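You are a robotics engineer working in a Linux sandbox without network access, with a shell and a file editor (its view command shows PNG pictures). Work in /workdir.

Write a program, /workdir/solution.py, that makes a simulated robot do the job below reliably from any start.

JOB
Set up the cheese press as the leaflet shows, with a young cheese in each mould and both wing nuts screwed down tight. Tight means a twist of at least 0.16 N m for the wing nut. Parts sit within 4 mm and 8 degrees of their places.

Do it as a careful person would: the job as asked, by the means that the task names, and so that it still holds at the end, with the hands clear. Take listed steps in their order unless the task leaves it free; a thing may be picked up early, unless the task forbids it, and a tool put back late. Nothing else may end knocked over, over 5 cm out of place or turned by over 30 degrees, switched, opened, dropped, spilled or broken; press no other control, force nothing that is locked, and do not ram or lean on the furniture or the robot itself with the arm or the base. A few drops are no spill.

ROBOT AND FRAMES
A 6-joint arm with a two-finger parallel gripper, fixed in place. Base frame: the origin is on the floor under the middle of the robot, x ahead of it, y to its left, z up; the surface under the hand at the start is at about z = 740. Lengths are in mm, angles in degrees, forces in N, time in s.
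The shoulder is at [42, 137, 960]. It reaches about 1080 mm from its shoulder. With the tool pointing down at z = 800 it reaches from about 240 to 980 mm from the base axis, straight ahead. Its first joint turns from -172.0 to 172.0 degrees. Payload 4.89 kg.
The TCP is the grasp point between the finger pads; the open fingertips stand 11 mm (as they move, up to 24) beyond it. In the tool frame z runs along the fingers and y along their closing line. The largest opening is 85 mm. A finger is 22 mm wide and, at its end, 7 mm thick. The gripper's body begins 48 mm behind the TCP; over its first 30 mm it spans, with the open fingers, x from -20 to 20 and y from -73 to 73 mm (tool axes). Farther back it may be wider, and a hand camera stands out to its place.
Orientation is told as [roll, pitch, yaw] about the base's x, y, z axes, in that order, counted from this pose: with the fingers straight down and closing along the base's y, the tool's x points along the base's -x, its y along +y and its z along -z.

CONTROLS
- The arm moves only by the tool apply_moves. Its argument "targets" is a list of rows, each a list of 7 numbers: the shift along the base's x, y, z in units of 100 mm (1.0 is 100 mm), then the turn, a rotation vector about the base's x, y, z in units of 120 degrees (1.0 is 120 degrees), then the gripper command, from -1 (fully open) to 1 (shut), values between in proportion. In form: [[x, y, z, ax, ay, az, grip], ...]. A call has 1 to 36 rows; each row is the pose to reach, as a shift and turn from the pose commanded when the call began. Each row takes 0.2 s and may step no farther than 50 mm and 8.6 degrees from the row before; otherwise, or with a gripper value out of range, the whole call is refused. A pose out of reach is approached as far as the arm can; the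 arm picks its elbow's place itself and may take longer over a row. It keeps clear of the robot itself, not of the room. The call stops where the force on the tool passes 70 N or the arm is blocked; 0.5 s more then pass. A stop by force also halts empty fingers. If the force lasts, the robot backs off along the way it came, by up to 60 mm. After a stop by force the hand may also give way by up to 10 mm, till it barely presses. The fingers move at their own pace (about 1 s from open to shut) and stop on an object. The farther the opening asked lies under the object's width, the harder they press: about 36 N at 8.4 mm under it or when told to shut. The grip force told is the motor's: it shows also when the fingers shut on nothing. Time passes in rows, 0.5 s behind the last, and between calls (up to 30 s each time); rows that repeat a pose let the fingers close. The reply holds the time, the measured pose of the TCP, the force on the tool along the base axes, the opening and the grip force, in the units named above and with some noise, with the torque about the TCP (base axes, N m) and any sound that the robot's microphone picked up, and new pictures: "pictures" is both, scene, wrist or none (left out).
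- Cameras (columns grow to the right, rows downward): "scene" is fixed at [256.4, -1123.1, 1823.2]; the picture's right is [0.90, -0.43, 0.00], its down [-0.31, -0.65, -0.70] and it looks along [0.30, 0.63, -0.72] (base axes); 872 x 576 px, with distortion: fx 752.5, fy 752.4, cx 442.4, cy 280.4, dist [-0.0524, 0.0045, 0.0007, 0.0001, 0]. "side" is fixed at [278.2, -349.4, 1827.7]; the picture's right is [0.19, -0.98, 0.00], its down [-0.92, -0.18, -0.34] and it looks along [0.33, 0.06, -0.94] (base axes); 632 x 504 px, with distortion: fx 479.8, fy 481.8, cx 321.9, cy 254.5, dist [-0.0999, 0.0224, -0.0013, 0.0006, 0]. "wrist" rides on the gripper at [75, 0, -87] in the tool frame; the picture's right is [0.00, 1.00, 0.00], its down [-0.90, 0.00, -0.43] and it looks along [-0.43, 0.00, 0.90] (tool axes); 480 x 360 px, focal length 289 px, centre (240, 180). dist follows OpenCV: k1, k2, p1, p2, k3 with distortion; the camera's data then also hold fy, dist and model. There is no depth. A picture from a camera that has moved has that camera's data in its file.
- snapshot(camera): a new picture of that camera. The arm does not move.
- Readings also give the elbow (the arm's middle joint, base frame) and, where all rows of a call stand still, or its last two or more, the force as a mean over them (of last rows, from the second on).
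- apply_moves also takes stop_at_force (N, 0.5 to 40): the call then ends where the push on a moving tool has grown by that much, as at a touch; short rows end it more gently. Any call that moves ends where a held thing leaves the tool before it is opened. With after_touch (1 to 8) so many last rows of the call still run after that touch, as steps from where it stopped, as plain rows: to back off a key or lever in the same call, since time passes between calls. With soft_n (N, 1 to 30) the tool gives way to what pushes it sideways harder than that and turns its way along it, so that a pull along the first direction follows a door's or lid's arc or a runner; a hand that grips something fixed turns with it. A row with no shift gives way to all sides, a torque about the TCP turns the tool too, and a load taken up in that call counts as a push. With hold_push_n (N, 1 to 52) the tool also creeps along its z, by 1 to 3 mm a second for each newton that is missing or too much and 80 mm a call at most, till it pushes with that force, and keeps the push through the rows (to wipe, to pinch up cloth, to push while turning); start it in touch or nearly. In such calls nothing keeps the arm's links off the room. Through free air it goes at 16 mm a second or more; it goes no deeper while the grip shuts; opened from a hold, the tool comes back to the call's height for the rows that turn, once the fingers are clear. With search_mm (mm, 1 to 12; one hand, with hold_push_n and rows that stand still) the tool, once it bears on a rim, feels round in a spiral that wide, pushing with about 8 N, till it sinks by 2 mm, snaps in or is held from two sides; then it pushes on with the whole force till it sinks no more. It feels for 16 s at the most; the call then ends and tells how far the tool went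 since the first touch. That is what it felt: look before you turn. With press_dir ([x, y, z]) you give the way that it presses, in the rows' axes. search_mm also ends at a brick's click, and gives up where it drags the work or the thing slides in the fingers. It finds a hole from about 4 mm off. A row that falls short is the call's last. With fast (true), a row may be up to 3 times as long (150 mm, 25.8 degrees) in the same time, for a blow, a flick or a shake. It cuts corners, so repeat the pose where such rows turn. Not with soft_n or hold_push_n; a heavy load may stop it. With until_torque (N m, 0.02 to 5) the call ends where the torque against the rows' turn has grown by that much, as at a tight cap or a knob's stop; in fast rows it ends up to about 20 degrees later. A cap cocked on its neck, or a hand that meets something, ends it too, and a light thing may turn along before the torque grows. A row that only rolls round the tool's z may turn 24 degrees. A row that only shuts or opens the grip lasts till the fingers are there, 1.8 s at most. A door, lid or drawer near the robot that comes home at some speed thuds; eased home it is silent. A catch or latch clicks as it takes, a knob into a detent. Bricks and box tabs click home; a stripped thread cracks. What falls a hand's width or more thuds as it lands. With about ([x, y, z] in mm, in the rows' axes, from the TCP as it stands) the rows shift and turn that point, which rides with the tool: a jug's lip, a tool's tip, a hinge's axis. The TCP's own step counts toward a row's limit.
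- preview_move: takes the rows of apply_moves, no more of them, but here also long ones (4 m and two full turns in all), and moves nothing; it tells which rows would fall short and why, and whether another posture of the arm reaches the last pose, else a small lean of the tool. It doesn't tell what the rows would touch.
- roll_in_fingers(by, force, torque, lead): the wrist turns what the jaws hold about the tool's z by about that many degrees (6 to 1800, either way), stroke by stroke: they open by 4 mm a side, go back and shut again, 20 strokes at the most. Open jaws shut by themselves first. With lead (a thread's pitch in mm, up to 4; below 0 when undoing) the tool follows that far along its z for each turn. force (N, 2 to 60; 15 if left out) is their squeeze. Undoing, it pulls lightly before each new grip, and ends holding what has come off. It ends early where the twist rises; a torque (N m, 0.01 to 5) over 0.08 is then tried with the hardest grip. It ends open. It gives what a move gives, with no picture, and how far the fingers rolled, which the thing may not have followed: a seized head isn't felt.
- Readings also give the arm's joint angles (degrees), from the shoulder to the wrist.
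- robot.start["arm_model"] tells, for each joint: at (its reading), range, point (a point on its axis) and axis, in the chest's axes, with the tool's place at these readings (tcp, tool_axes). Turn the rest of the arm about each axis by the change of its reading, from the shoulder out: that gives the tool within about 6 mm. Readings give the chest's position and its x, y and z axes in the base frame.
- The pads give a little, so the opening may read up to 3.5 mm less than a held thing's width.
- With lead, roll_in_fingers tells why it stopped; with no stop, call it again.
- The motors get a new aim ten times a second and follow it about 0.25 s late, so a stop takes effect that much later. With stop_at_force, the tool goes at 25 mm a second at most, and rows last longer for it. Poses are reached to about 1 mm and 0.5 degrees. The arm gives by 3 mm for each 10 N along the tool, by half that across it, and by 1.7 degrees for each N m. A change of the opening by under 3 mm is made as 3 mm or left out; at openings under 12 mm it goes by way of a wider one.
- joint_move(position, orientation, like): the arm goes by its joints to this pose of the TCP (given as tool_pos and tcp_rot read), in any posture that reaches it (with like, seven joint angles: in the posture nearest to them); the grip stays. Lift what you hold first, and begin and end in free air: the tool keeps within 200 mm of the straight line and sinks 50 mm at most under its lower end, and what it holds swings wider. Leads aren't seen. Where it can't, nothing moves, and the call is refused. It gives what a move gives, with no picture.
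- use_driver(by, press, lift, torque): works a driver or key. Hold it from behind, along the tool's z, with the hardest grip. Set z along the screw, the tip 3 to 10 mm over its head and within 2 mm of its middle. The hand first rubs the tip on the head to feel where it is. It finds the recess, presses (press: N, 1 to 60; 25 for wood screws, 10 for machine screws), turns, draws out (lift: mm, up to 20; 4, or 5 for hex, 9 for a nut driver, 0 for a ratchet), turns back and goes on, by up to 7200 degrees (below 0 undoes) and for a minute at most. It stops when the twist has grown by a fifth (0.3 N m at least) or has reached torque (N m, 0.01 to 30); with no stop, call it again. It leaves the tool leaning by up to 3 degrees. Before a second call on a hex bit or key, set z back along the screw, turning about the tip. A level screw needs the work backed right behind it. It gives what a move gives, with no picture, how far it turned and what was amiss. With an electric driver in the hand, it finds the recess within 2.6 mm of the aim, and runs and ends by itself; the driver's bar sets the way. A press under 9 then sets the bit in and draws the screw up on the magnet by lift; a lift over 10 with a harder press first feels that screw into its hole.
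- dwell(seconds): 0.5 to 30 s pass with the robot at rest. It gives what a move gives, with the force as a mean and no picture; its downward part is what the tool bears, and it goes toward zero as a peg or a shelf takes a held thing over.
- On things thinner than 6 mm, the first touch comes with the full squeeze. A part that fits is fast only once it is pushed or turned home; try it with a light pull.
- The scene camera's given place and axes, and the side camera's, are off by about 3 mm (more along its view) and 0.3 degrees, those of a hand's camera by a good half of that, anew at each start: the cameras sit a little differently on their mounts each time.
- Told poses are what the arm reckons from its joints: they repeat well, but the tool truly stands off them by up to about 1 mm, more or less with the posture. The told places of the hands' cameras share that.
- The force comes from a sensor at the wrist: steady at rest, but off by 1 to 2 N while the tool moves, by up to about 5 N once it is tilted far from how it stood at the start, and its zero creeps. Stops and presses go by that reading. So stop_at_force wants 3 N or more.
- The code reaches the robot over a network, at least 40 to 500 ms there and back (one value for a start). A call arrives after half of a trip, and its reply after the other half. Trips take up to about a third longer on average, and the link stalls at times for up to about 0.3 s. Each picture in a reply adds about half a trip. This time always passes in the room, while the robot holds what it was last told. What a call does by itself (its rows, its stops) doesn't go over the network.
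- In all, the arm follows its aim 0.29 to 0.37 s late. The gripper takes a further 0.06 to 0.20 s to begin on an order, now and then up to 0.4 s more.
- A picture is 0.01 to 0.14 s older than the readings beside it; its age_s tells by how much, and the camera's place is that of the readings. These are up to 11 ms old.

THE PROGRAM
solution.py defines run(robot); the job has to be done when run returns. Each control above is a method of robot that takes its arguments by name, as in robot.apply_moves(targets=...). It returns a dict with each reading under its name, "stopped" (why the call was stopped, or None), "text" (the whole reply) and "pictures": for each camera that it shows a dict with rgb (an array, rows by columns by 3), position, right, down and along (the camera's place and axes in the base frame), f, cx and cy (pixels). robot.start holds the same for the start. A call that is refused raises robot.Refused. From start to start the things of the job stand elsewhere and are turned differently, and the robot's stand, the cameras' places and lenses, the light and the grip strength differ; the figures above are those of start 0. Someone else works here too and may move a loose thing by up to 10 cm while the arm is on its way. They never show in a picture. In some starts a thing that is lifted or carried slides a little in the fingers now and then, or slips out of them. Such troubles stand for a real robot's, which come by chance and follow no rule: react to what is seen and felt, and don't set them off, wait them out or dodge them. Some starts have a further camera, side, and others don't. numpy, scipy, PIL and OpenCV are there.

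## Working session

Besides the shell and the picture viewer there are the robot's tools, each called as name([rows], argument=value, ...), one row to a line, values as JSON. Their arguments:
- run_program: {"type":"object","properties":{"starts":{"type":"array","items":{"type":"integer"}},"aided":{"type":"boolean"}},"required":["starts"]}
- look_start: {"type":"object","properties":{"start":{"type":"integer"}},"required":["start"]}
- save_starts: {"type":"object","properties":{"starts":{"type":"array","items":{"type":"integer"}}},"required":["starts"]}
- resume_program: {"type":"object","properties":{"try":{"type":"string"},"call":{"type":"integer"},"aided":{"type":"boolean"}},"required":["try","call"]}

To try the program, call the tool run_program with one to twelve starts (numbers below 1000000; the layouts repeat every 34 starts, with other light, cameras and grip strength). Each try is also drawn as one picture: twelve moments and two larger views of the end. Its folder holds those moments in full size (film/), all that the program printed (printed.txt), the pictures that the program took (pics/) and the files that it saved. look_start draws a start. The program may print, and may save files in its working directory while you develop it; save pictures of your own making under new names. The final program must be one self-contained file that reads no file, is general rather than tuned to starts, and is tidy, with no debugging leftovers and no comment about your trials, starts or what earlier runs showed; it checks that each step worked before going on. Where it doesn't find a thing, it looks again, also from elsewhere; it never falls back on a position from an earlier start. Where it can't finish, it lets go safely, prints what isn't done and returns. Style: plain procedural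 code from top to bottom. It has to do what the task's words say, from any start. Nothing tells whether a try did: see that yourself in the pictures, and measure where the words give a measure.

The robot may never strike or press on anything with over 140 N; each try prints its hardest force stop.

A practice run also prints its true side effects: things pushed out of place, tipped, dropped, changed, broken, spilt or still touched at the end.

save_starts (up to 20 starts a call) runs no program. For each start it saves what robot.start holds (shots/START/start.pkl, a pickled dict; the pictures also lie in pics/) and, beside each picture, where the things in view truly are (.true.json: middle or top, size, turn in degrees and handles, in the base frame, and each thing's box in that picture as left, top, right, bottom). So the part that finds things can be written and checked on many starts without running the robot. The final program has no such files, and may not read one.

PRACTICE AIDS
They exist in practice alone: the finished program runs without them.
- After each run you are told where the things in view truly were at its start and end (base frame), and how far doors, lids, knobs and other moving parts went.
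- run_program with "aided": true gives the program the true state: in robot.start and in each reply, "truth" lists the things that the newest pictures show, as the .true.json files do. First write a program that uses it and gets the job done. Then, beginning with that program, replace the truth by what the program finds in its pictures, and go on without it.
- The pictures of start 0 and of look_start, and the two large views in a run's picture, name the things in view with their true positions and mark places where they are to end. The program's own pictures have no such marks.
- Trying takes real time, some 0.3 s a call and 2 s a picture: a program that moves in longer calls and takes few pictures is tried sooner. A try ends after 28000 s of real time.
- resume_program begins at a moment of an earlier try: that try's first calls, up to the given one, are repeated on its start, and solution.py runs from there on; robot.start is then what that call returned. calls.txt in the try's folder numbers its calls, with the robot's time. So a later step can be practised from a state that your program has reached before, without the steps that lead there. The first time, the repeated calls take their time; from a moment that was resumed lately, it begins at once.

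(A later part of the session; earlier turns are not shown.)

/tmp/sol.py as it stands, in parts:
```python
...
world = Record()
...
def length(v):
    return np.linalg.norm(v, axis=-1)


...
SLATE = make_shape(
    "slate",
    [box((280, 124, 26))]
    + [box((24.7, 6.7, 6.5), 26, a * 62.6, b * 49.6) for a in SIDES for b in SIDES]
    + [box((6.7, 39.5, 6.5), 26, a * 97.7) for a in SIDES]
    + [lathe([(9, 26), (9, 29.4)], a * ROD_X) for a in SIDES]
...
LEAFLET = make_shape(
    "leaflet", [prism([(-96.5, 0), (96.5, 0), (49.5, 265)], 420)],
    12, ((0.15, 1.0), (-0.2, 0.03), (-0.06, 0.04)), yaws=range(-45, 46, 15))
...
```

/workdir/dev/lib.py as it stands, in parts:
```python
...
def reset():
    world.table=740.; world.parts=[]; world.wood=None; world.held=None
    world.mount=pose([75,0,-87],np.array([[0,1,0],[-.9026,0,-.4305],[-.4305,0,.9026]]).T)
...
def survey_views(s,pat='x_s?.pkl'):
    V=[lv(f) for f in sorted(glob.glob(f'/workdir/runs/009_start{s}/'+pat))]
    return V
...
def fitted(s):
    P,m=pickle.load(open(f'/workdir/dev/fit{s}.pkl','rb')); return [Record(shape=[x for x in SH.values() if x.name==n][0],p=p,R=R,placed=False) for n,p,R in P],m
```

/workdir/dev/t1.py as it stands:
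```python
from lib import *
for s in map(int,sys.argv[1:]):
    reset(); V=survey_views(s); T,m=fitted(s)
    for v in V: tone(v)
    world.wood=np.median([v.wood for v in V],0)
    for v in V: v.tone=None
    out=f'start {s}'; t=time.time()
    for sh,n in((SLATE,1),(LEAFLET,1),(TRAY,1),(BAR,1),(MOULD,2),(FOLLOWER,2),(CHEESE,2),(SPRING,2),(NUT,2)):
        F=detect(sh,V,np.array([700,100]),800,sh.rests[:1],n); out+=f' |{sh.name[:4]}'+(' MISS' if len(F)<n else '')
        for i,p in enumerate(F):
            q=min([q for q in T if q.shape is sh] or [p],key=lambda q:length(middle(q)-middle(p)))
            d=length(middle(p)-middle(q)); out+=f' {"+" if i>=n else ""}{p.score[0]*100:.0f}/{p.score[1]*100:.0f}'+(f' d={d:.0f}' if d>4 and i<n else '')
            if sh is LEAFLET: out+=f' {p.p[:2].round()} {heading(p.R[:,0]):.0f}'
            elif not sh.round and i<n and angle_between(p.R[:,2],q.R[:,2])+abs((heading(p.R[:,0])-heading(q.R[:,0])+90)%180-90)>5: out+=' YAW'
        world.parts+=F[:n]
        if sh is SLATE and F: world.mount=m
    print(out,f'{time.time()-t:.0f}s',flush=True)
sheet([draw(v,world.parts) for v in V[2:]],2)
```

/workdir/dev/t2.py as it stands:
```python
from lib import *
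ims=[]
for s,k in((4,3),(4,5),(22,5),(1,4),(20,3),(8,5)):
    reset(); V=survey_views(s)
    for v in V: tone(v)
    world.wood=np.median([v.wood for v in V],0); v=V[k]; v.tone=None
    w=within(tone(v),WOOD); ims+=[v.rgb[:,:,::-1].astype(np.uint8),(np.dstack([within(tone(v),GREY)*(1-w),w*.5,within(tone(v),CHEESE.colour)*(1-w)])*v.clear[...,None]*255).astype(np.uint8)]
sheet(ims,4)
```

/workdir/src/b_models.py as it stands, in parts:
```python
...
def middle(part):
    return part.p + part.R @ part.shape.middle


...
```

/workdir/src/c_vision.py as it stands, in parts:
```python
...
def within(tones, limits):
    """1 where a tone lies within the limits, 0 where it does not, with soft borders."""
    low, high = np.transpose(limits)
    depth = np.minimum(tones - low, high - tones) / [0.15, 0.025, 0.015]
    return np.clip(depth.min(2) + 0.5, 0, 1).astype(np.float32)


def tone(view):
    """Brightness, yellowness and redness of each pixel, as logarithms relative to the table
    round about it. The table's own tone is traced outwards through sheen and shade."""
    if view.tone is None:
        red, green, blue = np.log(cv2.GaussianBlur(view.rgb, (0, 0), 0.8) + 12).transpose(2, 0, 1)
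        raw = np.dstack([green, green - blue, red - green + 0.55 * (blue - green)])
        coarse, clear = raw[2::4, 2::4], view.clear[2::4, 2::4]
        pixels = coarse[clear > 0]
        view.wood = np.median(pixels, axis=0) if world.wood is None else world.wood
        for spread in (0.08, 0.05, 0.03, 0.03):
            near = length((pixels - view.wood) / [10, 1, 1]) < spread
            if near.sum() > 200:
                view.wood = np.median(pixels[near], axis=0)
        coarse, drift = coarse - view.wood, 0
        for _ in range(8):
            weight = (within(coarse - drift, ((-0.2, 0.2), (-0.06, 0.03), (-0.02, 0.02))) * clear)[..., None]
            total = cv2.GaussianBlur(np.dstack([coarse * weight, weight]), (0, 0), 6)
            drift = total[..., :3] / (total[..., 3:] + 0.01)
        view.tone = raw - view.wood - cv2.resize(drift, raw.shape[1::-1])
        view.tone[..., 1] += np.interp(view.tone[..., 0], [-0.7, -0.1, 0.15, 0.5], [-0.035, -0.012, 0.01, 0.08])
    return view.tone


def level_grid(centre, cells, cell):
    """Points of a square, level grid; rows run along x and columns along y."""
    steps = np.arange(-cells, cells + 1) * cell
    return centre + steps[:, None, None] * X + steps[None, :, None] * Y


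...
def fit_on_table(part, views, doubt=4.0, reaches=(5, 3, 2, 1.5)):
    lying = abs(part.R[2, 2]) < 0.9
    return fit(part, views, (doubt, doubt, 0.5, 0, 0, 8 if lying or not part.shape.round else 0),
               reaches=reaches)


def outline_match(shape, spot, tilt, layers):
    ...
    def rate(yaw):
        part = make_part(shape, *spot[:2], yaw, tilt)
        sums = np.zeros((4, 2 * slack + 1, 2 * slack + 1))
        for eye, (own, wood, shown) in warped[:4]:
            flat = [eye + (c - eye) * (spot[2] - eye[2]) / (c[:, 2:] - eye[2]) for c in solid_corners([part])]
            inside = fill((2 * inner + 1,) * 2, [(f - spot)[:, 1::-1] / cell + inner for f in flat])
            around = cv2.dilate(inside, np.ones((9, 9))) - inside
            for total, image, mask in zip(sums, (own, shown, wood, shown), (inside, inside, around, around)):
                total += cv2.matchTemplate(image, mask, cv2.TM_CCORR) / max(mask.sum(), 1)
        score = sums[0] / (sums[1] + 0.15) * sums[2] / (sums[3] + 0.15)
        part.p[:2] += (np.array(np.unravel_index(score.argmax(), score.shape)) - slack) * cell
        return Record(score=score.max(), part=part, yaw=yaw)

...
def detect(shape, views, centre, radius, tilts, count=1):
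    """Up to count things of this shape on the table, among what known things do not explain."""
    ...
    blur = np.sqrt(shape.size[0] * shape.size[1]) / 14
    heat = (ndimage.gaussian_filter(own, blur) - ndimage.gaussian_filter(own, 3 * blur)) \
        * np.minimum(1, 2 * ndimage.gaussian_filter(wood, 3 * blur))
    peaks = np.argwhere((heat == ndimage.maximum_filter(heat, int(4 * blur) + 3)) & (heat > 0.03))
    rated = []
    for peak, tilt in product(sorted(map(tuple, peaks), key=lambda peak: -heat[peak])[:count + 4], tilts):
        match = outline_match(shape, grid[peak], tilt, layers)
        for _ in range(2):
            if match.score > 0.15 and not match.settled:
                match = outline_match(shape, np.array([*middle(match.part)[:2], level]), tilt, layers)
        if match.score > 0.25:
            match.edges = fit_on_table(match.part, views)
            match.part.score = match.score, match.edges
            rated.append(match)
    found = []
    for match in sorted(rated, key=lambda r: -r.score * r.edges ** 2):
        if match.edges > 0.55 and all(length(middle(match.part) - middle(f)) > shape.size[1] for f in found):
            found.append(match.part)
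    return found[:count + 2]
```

```bash
cd /workdir; python3 - <<'E'
s=open('src/c_vision.py').read()
s=s.replace("zip(sums, (own, shown, wood, shown), (inside, inside, around, around))","zip(sums, (own - wood, shown) * 2, (inside, inside, around, around))")
s=s.replace("score = sums[0] / (sums[1] + 0.15) * sums[2] / (sums[3] + 0.15)","score = (sums[0] / (sums[1] + 0.15) - sums[2] / (sums[3] + 0.15)) / 2")
s=s.replace("match.score > 0.15 and","match.score > 0.2 and").replace("if match.score > 0.25:","if match.score > 0.35:")
open('src/c_vision.py','w').write(s)
E
cd dev; python3 t1.py 1 2 4 8 9 13 & python3 t1.py 17 18 20 22 28 30; wait
```

```text
start 1 |slat 73/83 |leaf 62/88 [1057.  -36.] 3 |tray 84/74 |bar 79/96 |moul 71/87 66/82 |foll 78/91 76/90 |chee 82/89 79/82 |spri 75/86 72/84 |wing 66/88 73/84 13s
start 17 |slat 79/72 |leaf MISS |tray 85/76 |bar 82/93 |moul 66/82 61/83 |foll 83/83 81/81 |chee 84/85 72/81 |spri 73/79 60/79 |wing 71/88 67/81 13s
start 18 |slat 71/86 d=5 |leaf 61/91 [985.  83.] -1 |tray 86/76 |bar 79/96 |moul 74/89 68/89 |foll 80/93 77/91 |chee 86/87 84/86 |spri 80/90 84/87 +40/76 +39/74 |wing 73/83 68/85 12s
start 2 |slat 76/83 |leaf MISS |tray 86/70 |bar 84/97 |moul 75/82 71/81 |foll 83/89 81/83 |chee 74/89 78/83 |spri 78/87 72/85 |wing 73/87 73/86 15s
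start 20 |slat 83/77 |leaf MISS |tray 80/79 |bar 81/97 |moul 70/80 71/76 |foll 73/86 62/86 |chee 75/85 70/77 |spri 74/90 78/85 |wing 68/90 69/88 12s
start 4 |slat 82/87 |leaf 48/86 [931. -74.] 1 |tray 87/72 |bar 82/98 |moul 77/78 72/79 |foll 74/88 68/90 |chee 72/85 74/81 |spri 78/87 78/85 |wing 71/88 60/88 11s
start 22 |slat 75/75 |leaf MISS |tray 87/71 |bar 78/95 |moul 71/84 68/80 |foll 73/88 78/85 |chee 82/84 82/76 |spri 69/82 72/80 |wing 68/87 70/82 14s
start 8 |slat 71/85 |leaf 66/86 [1011.  -74.] 3 |tray 84/75 |bar 76/97 |moul 71/83 68/84 |foll 76/92 76/91 |chee 80/84 79/80 |spri 78/86 77/85 |wing 65/87 73/81 14s
start 28 |slat 83/87 |leaf MISS |tray 81/75 |bar 86/96 |moul 75/89 78/84 |foll 84/92 80/88 |chee 83/86 83/84 |spri 81/88 81/83 |wing 74/86 72/85 11s
start 9 |slat 78/79 |leaf MISS |tray 76/76 |bar 85/95 |moul 72/86 67/84 |foll 84/90 79/91 |chee 81/82 80/79 |spri 72/94 66/76 |wing 72/84 71/80 13s
start 30 |slat 68/78 d=7 |leaf 61/90 [1064.  -29.] -1 |tray 87/70 |bar 70/96 |moul 74/83 63/85 |foll 71/91 72/88 |chee 72/90 84/81 |spri 83/87 81/81 |wing 71/86 61/85 14s
start 13 |slat 74/86 |leaf MISS |tray 68/74 |bar 81/98 |moul 76/89 70/89 |foll 81/92 83/90 |chee 85/87 86/86 |spri 67/89 77/72 |wing 74/91 73/85 13s
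```

```bash
cd /workdir/dev; cat > t5.py <<'E'
from lib import *
for s in(17,2,20,13):
    sh=LEAFLET; reset(); V=survey_views(s); T,world.mount=fitted(s)
    for v in V: tone(v)
    world.wood=np.median([v.wood for v in V],0)
    for v in V: v.tone=None
    world.parts=[p for p in T if p.shape is SLATE]
    o=sol.outline_match; L=[]
    def om(*a):
        r=o(*a); L.append((a[1],r)); print(s,a[1],middle(r.part),round(r.score,2),r.yaw,r.settled); return r
    sol.outline_match=om; detect(sh,V,np.array([700,100]),800,(0,),1); sol.outline_match=o
E
python3 t5.py
```

```text
17 [984.   4. 765.] [1029.67 -102.56  872.5 ] 0.33 3.5 False
17 [1029.67 -102.56  765.  ] [1029.67 -110.17  872.5 ] 0.32 5.0 True
17 [496.  84. 765.] [587.34 144.89 872.5 ] 0.18 -50.5 False
2 [496. 196. 765.] [564.5   58.99 872.5 ] 0.19 26.5 False
2 [888.  48. 765.] [872.78 -66.17 872.5 ] 0.16 28.0 False
2 [644. 516. 765.] [742.95 363.77 872.5 ] 0.12 20.0 False
20 [452. 448. 765.] [299.77 417.55 872.5 ] 0.17 3.5 False
20 [828. 128. 765.] [888.89 219.34 872.5 ] 0.13 -13.5 False
13 [988. 156. 765.] [1041.28   49.44  872.5 ] 0.27 0 False
13 [1041.28   49.44  765.  ] [1041.28   49.44  872.5 ] 0.24 -3.5 True
13 [580. 328. 765.] [656.11 198.61 872.5 ] 0.2 11.5 False
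13 [656.11 198.61 765.  ] [656.11 221.44 872.5 ] 0.2 9.5 True
```

```bash
cd /workdir/dev; sed -i 's/for s,k in(.*/for s,k in((2,4),(2,5),(20,4),(20,5),(13,5),(17,5)):/' t2.py; python3 t2.py
```

```text
(no output)
```

View /workdir/dev/v.png

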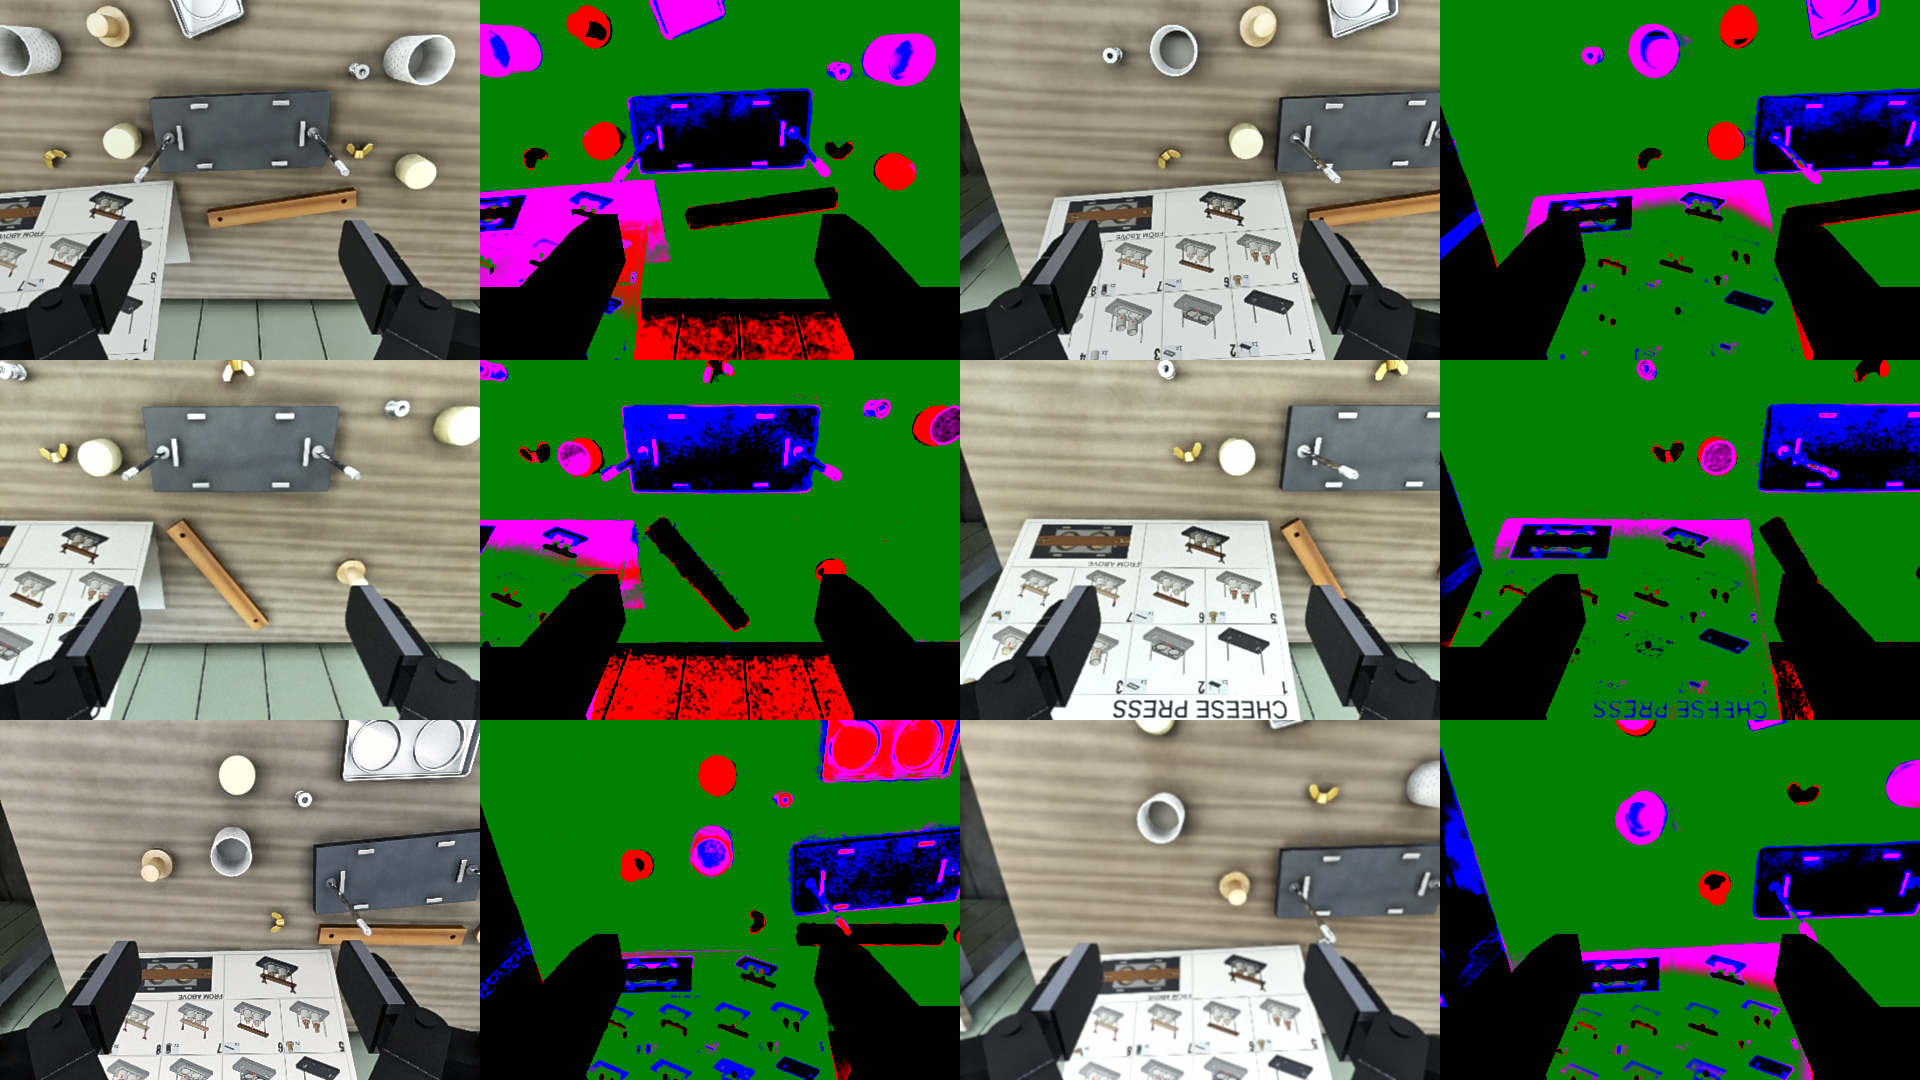

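```bash
cd /workdir; python3 - <<'E'
s=open('src/c_vision.py').read()
a=s.index('def tone('); b=s.index('def level_grid')
s=s[:a]+'''def tone(view):
    """Brightness, yellowness and redness of each pixel, as logarithms relative to the table
    round about it. Sheen and shade count as table where no sharp edge sets them off."""
    if view.tone is None:
        red, green, blue = np.log(cv2.GaussianBlur(view.rgb, (0, 0), 0.8) + 12).transpose(2, 0, 1)
        raw = np.dstack([green, green - blue, red - green + 0.55 * (blue - green)])
        pixels = raw[view.clear > 0][::11]
        view.wood = np.median(pixels, axis=0) if world.wood is None else world.wood
        for spread in (0.08, 0.05, 0.03, 0.03):
            near = length((pixels - view.wood) / [10, 1, 1]) < spread
            if near.sum() > 300:
                view.wood = np.median(pixels[near], axis=0)
        raw -= view.wood
        soft = cv2.GaussianBlur(raw * np.float32([1, 2, 2]), (0, 0), 1)
        steep = length(np.dstack(np.gradient(soft, axis=(0, 1)))) > 0.035
        patches, count = ndimage.label(~ndimage.binary_dilation(steep) & (view.clear > 0))
        woody = ndimage.mean(within(raw, WOOD), patches, np.arange(count + 1)) > 0.6
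        weight = (woody[patches] & (patches > 0))[2::4, 2::4, None].astype(np.float32)
        total = cv2.GaussianBlur(np.dstack([raw[2::4, 2::4] * weight, weight]), (0, 0), 5)
        view.tone = raw - cv2.resize(total[..., :3] / (total[..., 3:] + 0.02), raw.shape[1::-1])
        view.tone[..., 1] += np.interp(view.tone[..., 0], [-0.7, -0.1, 0.15, 0.5], [-0.035, -0.012, 0.01, 0.08])
    return view.tone


'''+s[b:]
open('src/c_vision.py','w').write(s)
E
cd dev; sed -i 's/for s,k in(.*/for s,k in((2,5),(20,5),(13,5),(17,5),(22,5),(8,5),(4,5),(9,4)):/; s/^sheet.*/sheet([cv2.resize(i,None,fx=.75,fy=.75,interpolation=cv2.INTER_AREA) for i in ims],4)/' t2.py; python3 t2.py;  cp v.png v2.png; python3 t1.py 1 2 4 8 9 13 & python3 t1.py 17 18 20 22 28 30; wait
```

```text
start 1 |slat 72/83 |leaf 58/88 [1057.  -36.] 3 |tray 84/74 |bar 79/96 |moul 71/87 66/82 |foll 78/91 76/90 |chee 82/89 79/82 |spri 76/86 73/84 |wing 67/88 73/84 13s
start 17 |slat 79/72 |leaf 64/86 [1038. -105.] 4 |tray 85/76 |bar 82/93 |moul 65/82 61/83 |foll 83/83 81/81 |chee 83/85 71/81 |spri 72/79 57/79 +41/71 |wing 71/88 67/81 15s
start 2 |slat 76/83 |leaf 63/86 [946. -63.] 5 |tray 86/70 |bar 84/97 |moul 75/82 71/81 |foll 83/89 81/83 |chee 80/89 78/83 |spri 78/87 73/85 |wing 73/87 73/86 13s
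start 18 |slat 71/86 d=5 |leaf 63/91 [984.  83.] -1 |tray 87/76 |bar 79/96 |moul 74/89 69/89 |foll 79/93 77/91 |chee 86/87 84/86 |spri 80/90 84/87 +40/75 +40/73 |wing 73/83 69/85 12s
start 4 |slat 81/87 |leaf 55/86 [931. -74.] 1 |tray 87/72 |bar 82/98 |moul 77/78 72/79 |foll 73/88 68/90 |chee 76/81 69/85 |spri 78/87 76/85 |wing 71/88 59/88 11s
start 20 |slat 83/77 |leaf 57/84 d=4 [888. -14.] -1 |tray 80/79 |bar 79/97 |moul 70/80 72/76 |foll 72/86 62/86 |chee 75/85 71/77 |spri 74/90 78/85 +38/71 |wing 68/90 69/88 13s
start 8 |slat 71/85 |leaf 57/56 [994. -77.] -0 |tray 84/75 |bar 79/97 |moul 71/83 68/84 |foll 76/92 76/91 |chee 81/84 79/80 |spri 76/86 77/85 |wing 66/87 73/81 13s
start 22 |slat 75/75 |leaf 60/90 [1090.   69.] 5 |tray 87/71 |bar 83/95 |moul 70/84 68/80 |foll 73/88 78/85 |chee 82/84 82/76 |spri 69/82 72/80 |wing 68/87 70/82 12s
start 28 |slat 82/87 |leaf 65/85 [904. -40.] -2 |tray 81/75 |bar 86/96 |moul 75/89 78/84 |foll 84/92 81/88 |chee 83/86 83/84 |spri 80/88 81/83 |wing 74/86 72/85 10s
start 9 |slat 80/79 |leaf 69/87 [979. -62.] -1 |tray 77/76 |bar 85/95 +36/63 |moul 72/86 70/84 |foll 84/90 78/91 |chee 81/82 80/79 |spri 73/94 66/76 |wing 72/84 71/80 14s
start 30 |slat 68/78 d=7 |leaf 61/90 [1064.  -29.] -1 |tray 87/70 |bar 70/96 |moul 75/83 61/85 |foll 71/91 71/88 |chee 72/90 84/81 |spri 82/87 81/81 |wing 71/86 62/85 15s
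start 13 |slat 74/86 |leaf 60/88 [1042.   52.] 1 |tray 69/75 |bar 83/98 |moul 76/89 69/89 |foll 81/92 83/90 |chee 85/87 86/86 |spri 68/89 77/72 |wing 74/91 74/85 14s
```

View /workdir/dev/v2.png

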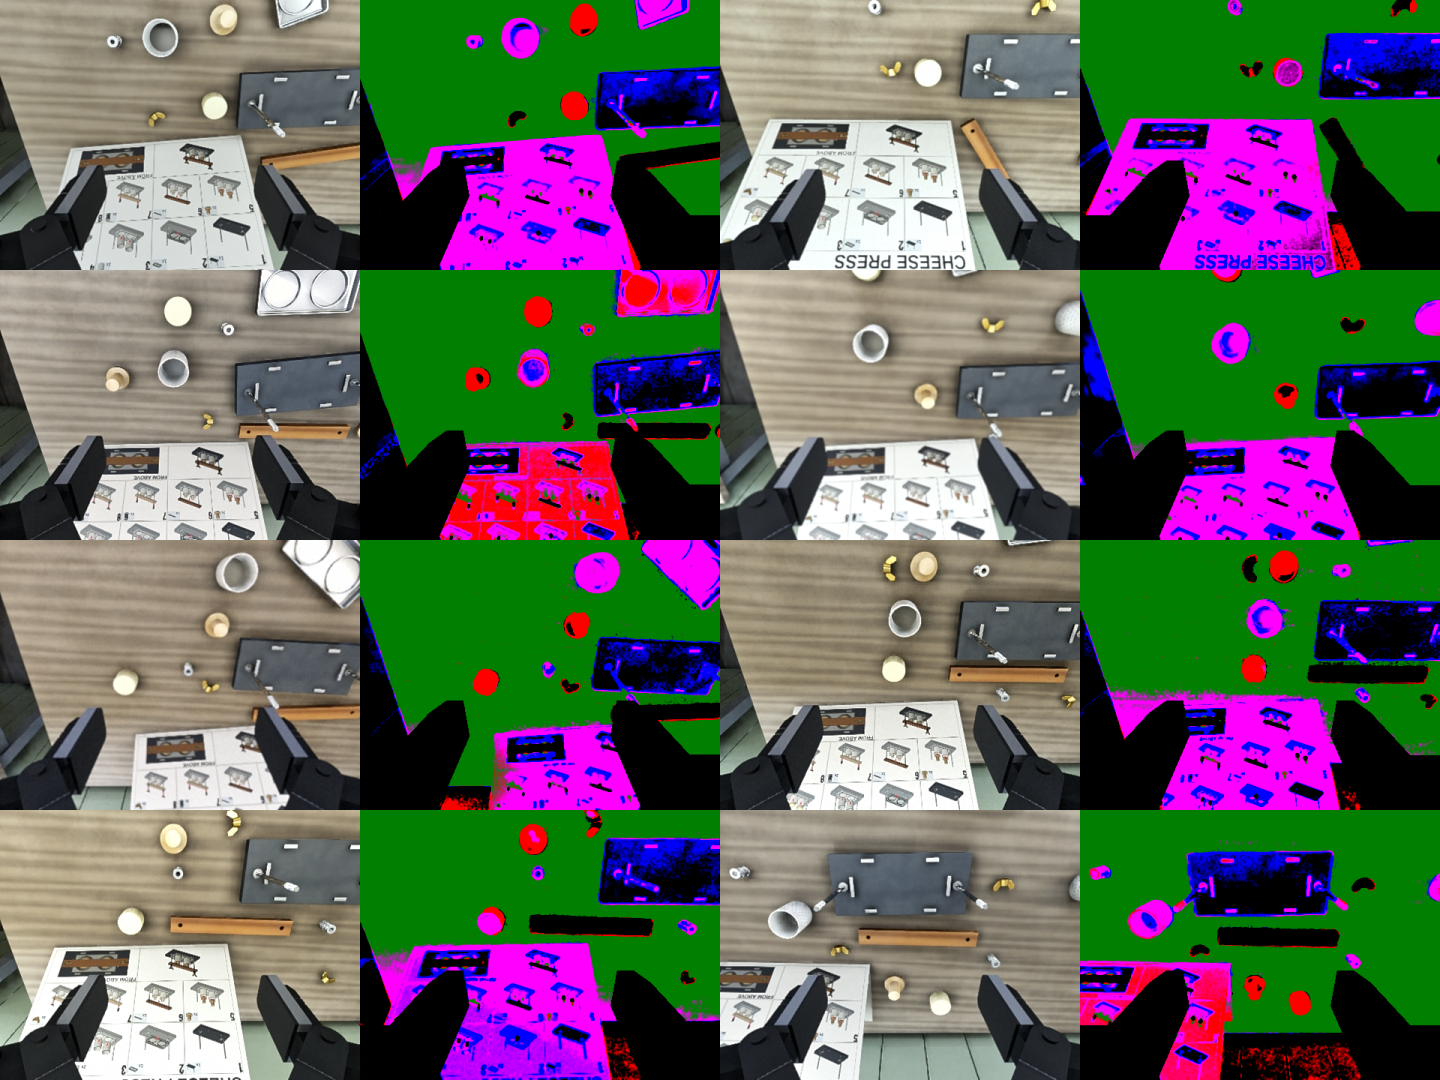

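```bash
cd /workdir; python3 - <<'E'
s=open('src/c_vision.py').read()
s=s.replace("""        steep = length(np.dstack(np.gradient(soft, axis=(0, 1)))) > 0.035
        patches, count = ndimage.label(~ndimage.binary_dilation(steep) & (view.clear > 0))
""","""        slope = length(np.dstack(np.gradient(soft, axis=(0, 1))))
        steep = slope > np.clip(3.5 * np.median(slope[view.clear > 0]), 0.03, 0.06)
        patches, count = ndimage.label(~ndimage.binary_dilation(steep) & (view.clear > 0))
""")
s=s.replace("if match.score > 0.35:","if match.score > 0.43:")
s=s.replace("match.edges = fit_on_table(match.part, views)","match.edges = fit_on_table(match.part, views, 4 + blur / 2, (4 + blur // 2, 4, 3, 2, 1.5))")
open('src/c_vision.py','w').write(s)
E
cd dev; python3 t1.py 1 2 4 8 9 13 | cut -c1-60 & python3 t1.py 17 18 20 22 28 30| cut -c1-60 ; wait
grep -n "" ../runs/006_start0/calls.txt | sed -n '20,26p' | cut -c1-260; sed -n 1,200p e6.py | cut -c1-220
```

```text
start 1 |slat 73/83 |leaf 63/88 [1057.  -36.] 3 |tray 84/74 
start 2 |slat 76/83 |leaf 68/86 [946. -63.] 5 |tray 86/69 |b
start 4 |slat 80/87 |leaf 59/86 [931. -74.] 1 |tray 87/72 |b
start 8 |slat 71/85 |leaf 66/86 [1011.  -74.] 3 |tray 84/75 
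start 9 |slat 80/79 |leaf 67/87 [979. -62.] -1 |tray 77/76 |
start 13 |slat 74/86 |leaf 60/88 [1042.   52.] 1 |tray 68/75
start 17 |slat 80/72 |leaf 69/86 [1038. -105.] 4 |tray 85/76
start 18 |slat 70/86 d=5 |leaf 65/91 [984.  83.] -1 |tray 87
start 20 |slat 82/77 |leaf 60/84 d=4 [888. -14.] -1 |tray 81
start 22 |slat 75/75 |leaf MISS |tray 87/71 |bar 78/95 |moul
start 28 |slat 82/87 |leaf 64/85 [904. -40.] -2 |tray 81/75 
start 30 |slat 68/78 d=7 |leaf 61/90 [1064.  -29.] -1 |tray 
20:20 28.8 s apply_moves
21:21 29.9 s apply_moves
22:22 31.1 s apply_moves
23:23 31.1 s snapshot
24:24 33.2 s apply_moves
25:25 33.2 s snapshot
26:26 35.0 s apply_moves
def U(y): return np.array([np.cos(np.radians(y)),np.sin(np.radians(y))])
def rel(rows,**k): return note(S.robot.apply_moves(targets=[[x/100 for x in r[:3]]+[x/120 for x in r[3:]]+[S.g] for r in rows],**k))
def spin(a,n,dz=0,hold=0,**k): return rel([[0,0,dz*i/n,0,0,a*i/n] for i in list(range(1,n+1))+[n]*hold],**k)
def run(robot):
    init(robot); S.g=gcmd(60)
    c=np.array([639.98-.42,178.29+.72]); R=rpy(0,0,-20.75+90)
    go(np.r_[c,800],R); exact(np.r_[c,785],R); down(771.2); grip(0); rise(1000)
    c=np.array([567.2,-288.3]); R=rpy(0,0,110)
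    go(np.r_[c,1000],R); exact(np.r_[c,968],R); down(950,3)
    spin(-200,10,hold_push_n=3); say('first'); rel([[0,0,2,0,0,0]]*3); say('pull'); rel([[0,0,-2,0,0,0]])
    def back(a):
        go_=gcmd(53); S.g=1.0
        rows=[[0,0,0,0,0,0,go_]]+[[0,0,0,0,0,a*i/8/120,go_] for i in range(1,9)]+[[0,0,0,0,0,a/120,go_]]*2+[[0,0,0,0,0,a/120,1]]
        note(robot.apply_moves(targets=rows)); say(' back')
    for i in range(20):
        back(180)
        r=spin(-180,9,dz=-.7,until_torque=0.12); say(f'stroke {i}')
        if r['stopped']: break
    print(r['text']); snap('seat')
    for i in range(14):
        if S.last['joint angles'][6]>160: back(180)
        r=spin(-4,1,hold=2); say('more')
        if r['stopped'] or r['torque'][2]>0.9: break
    print(r['text']); grip(54); rise(1000); snap('end')
```

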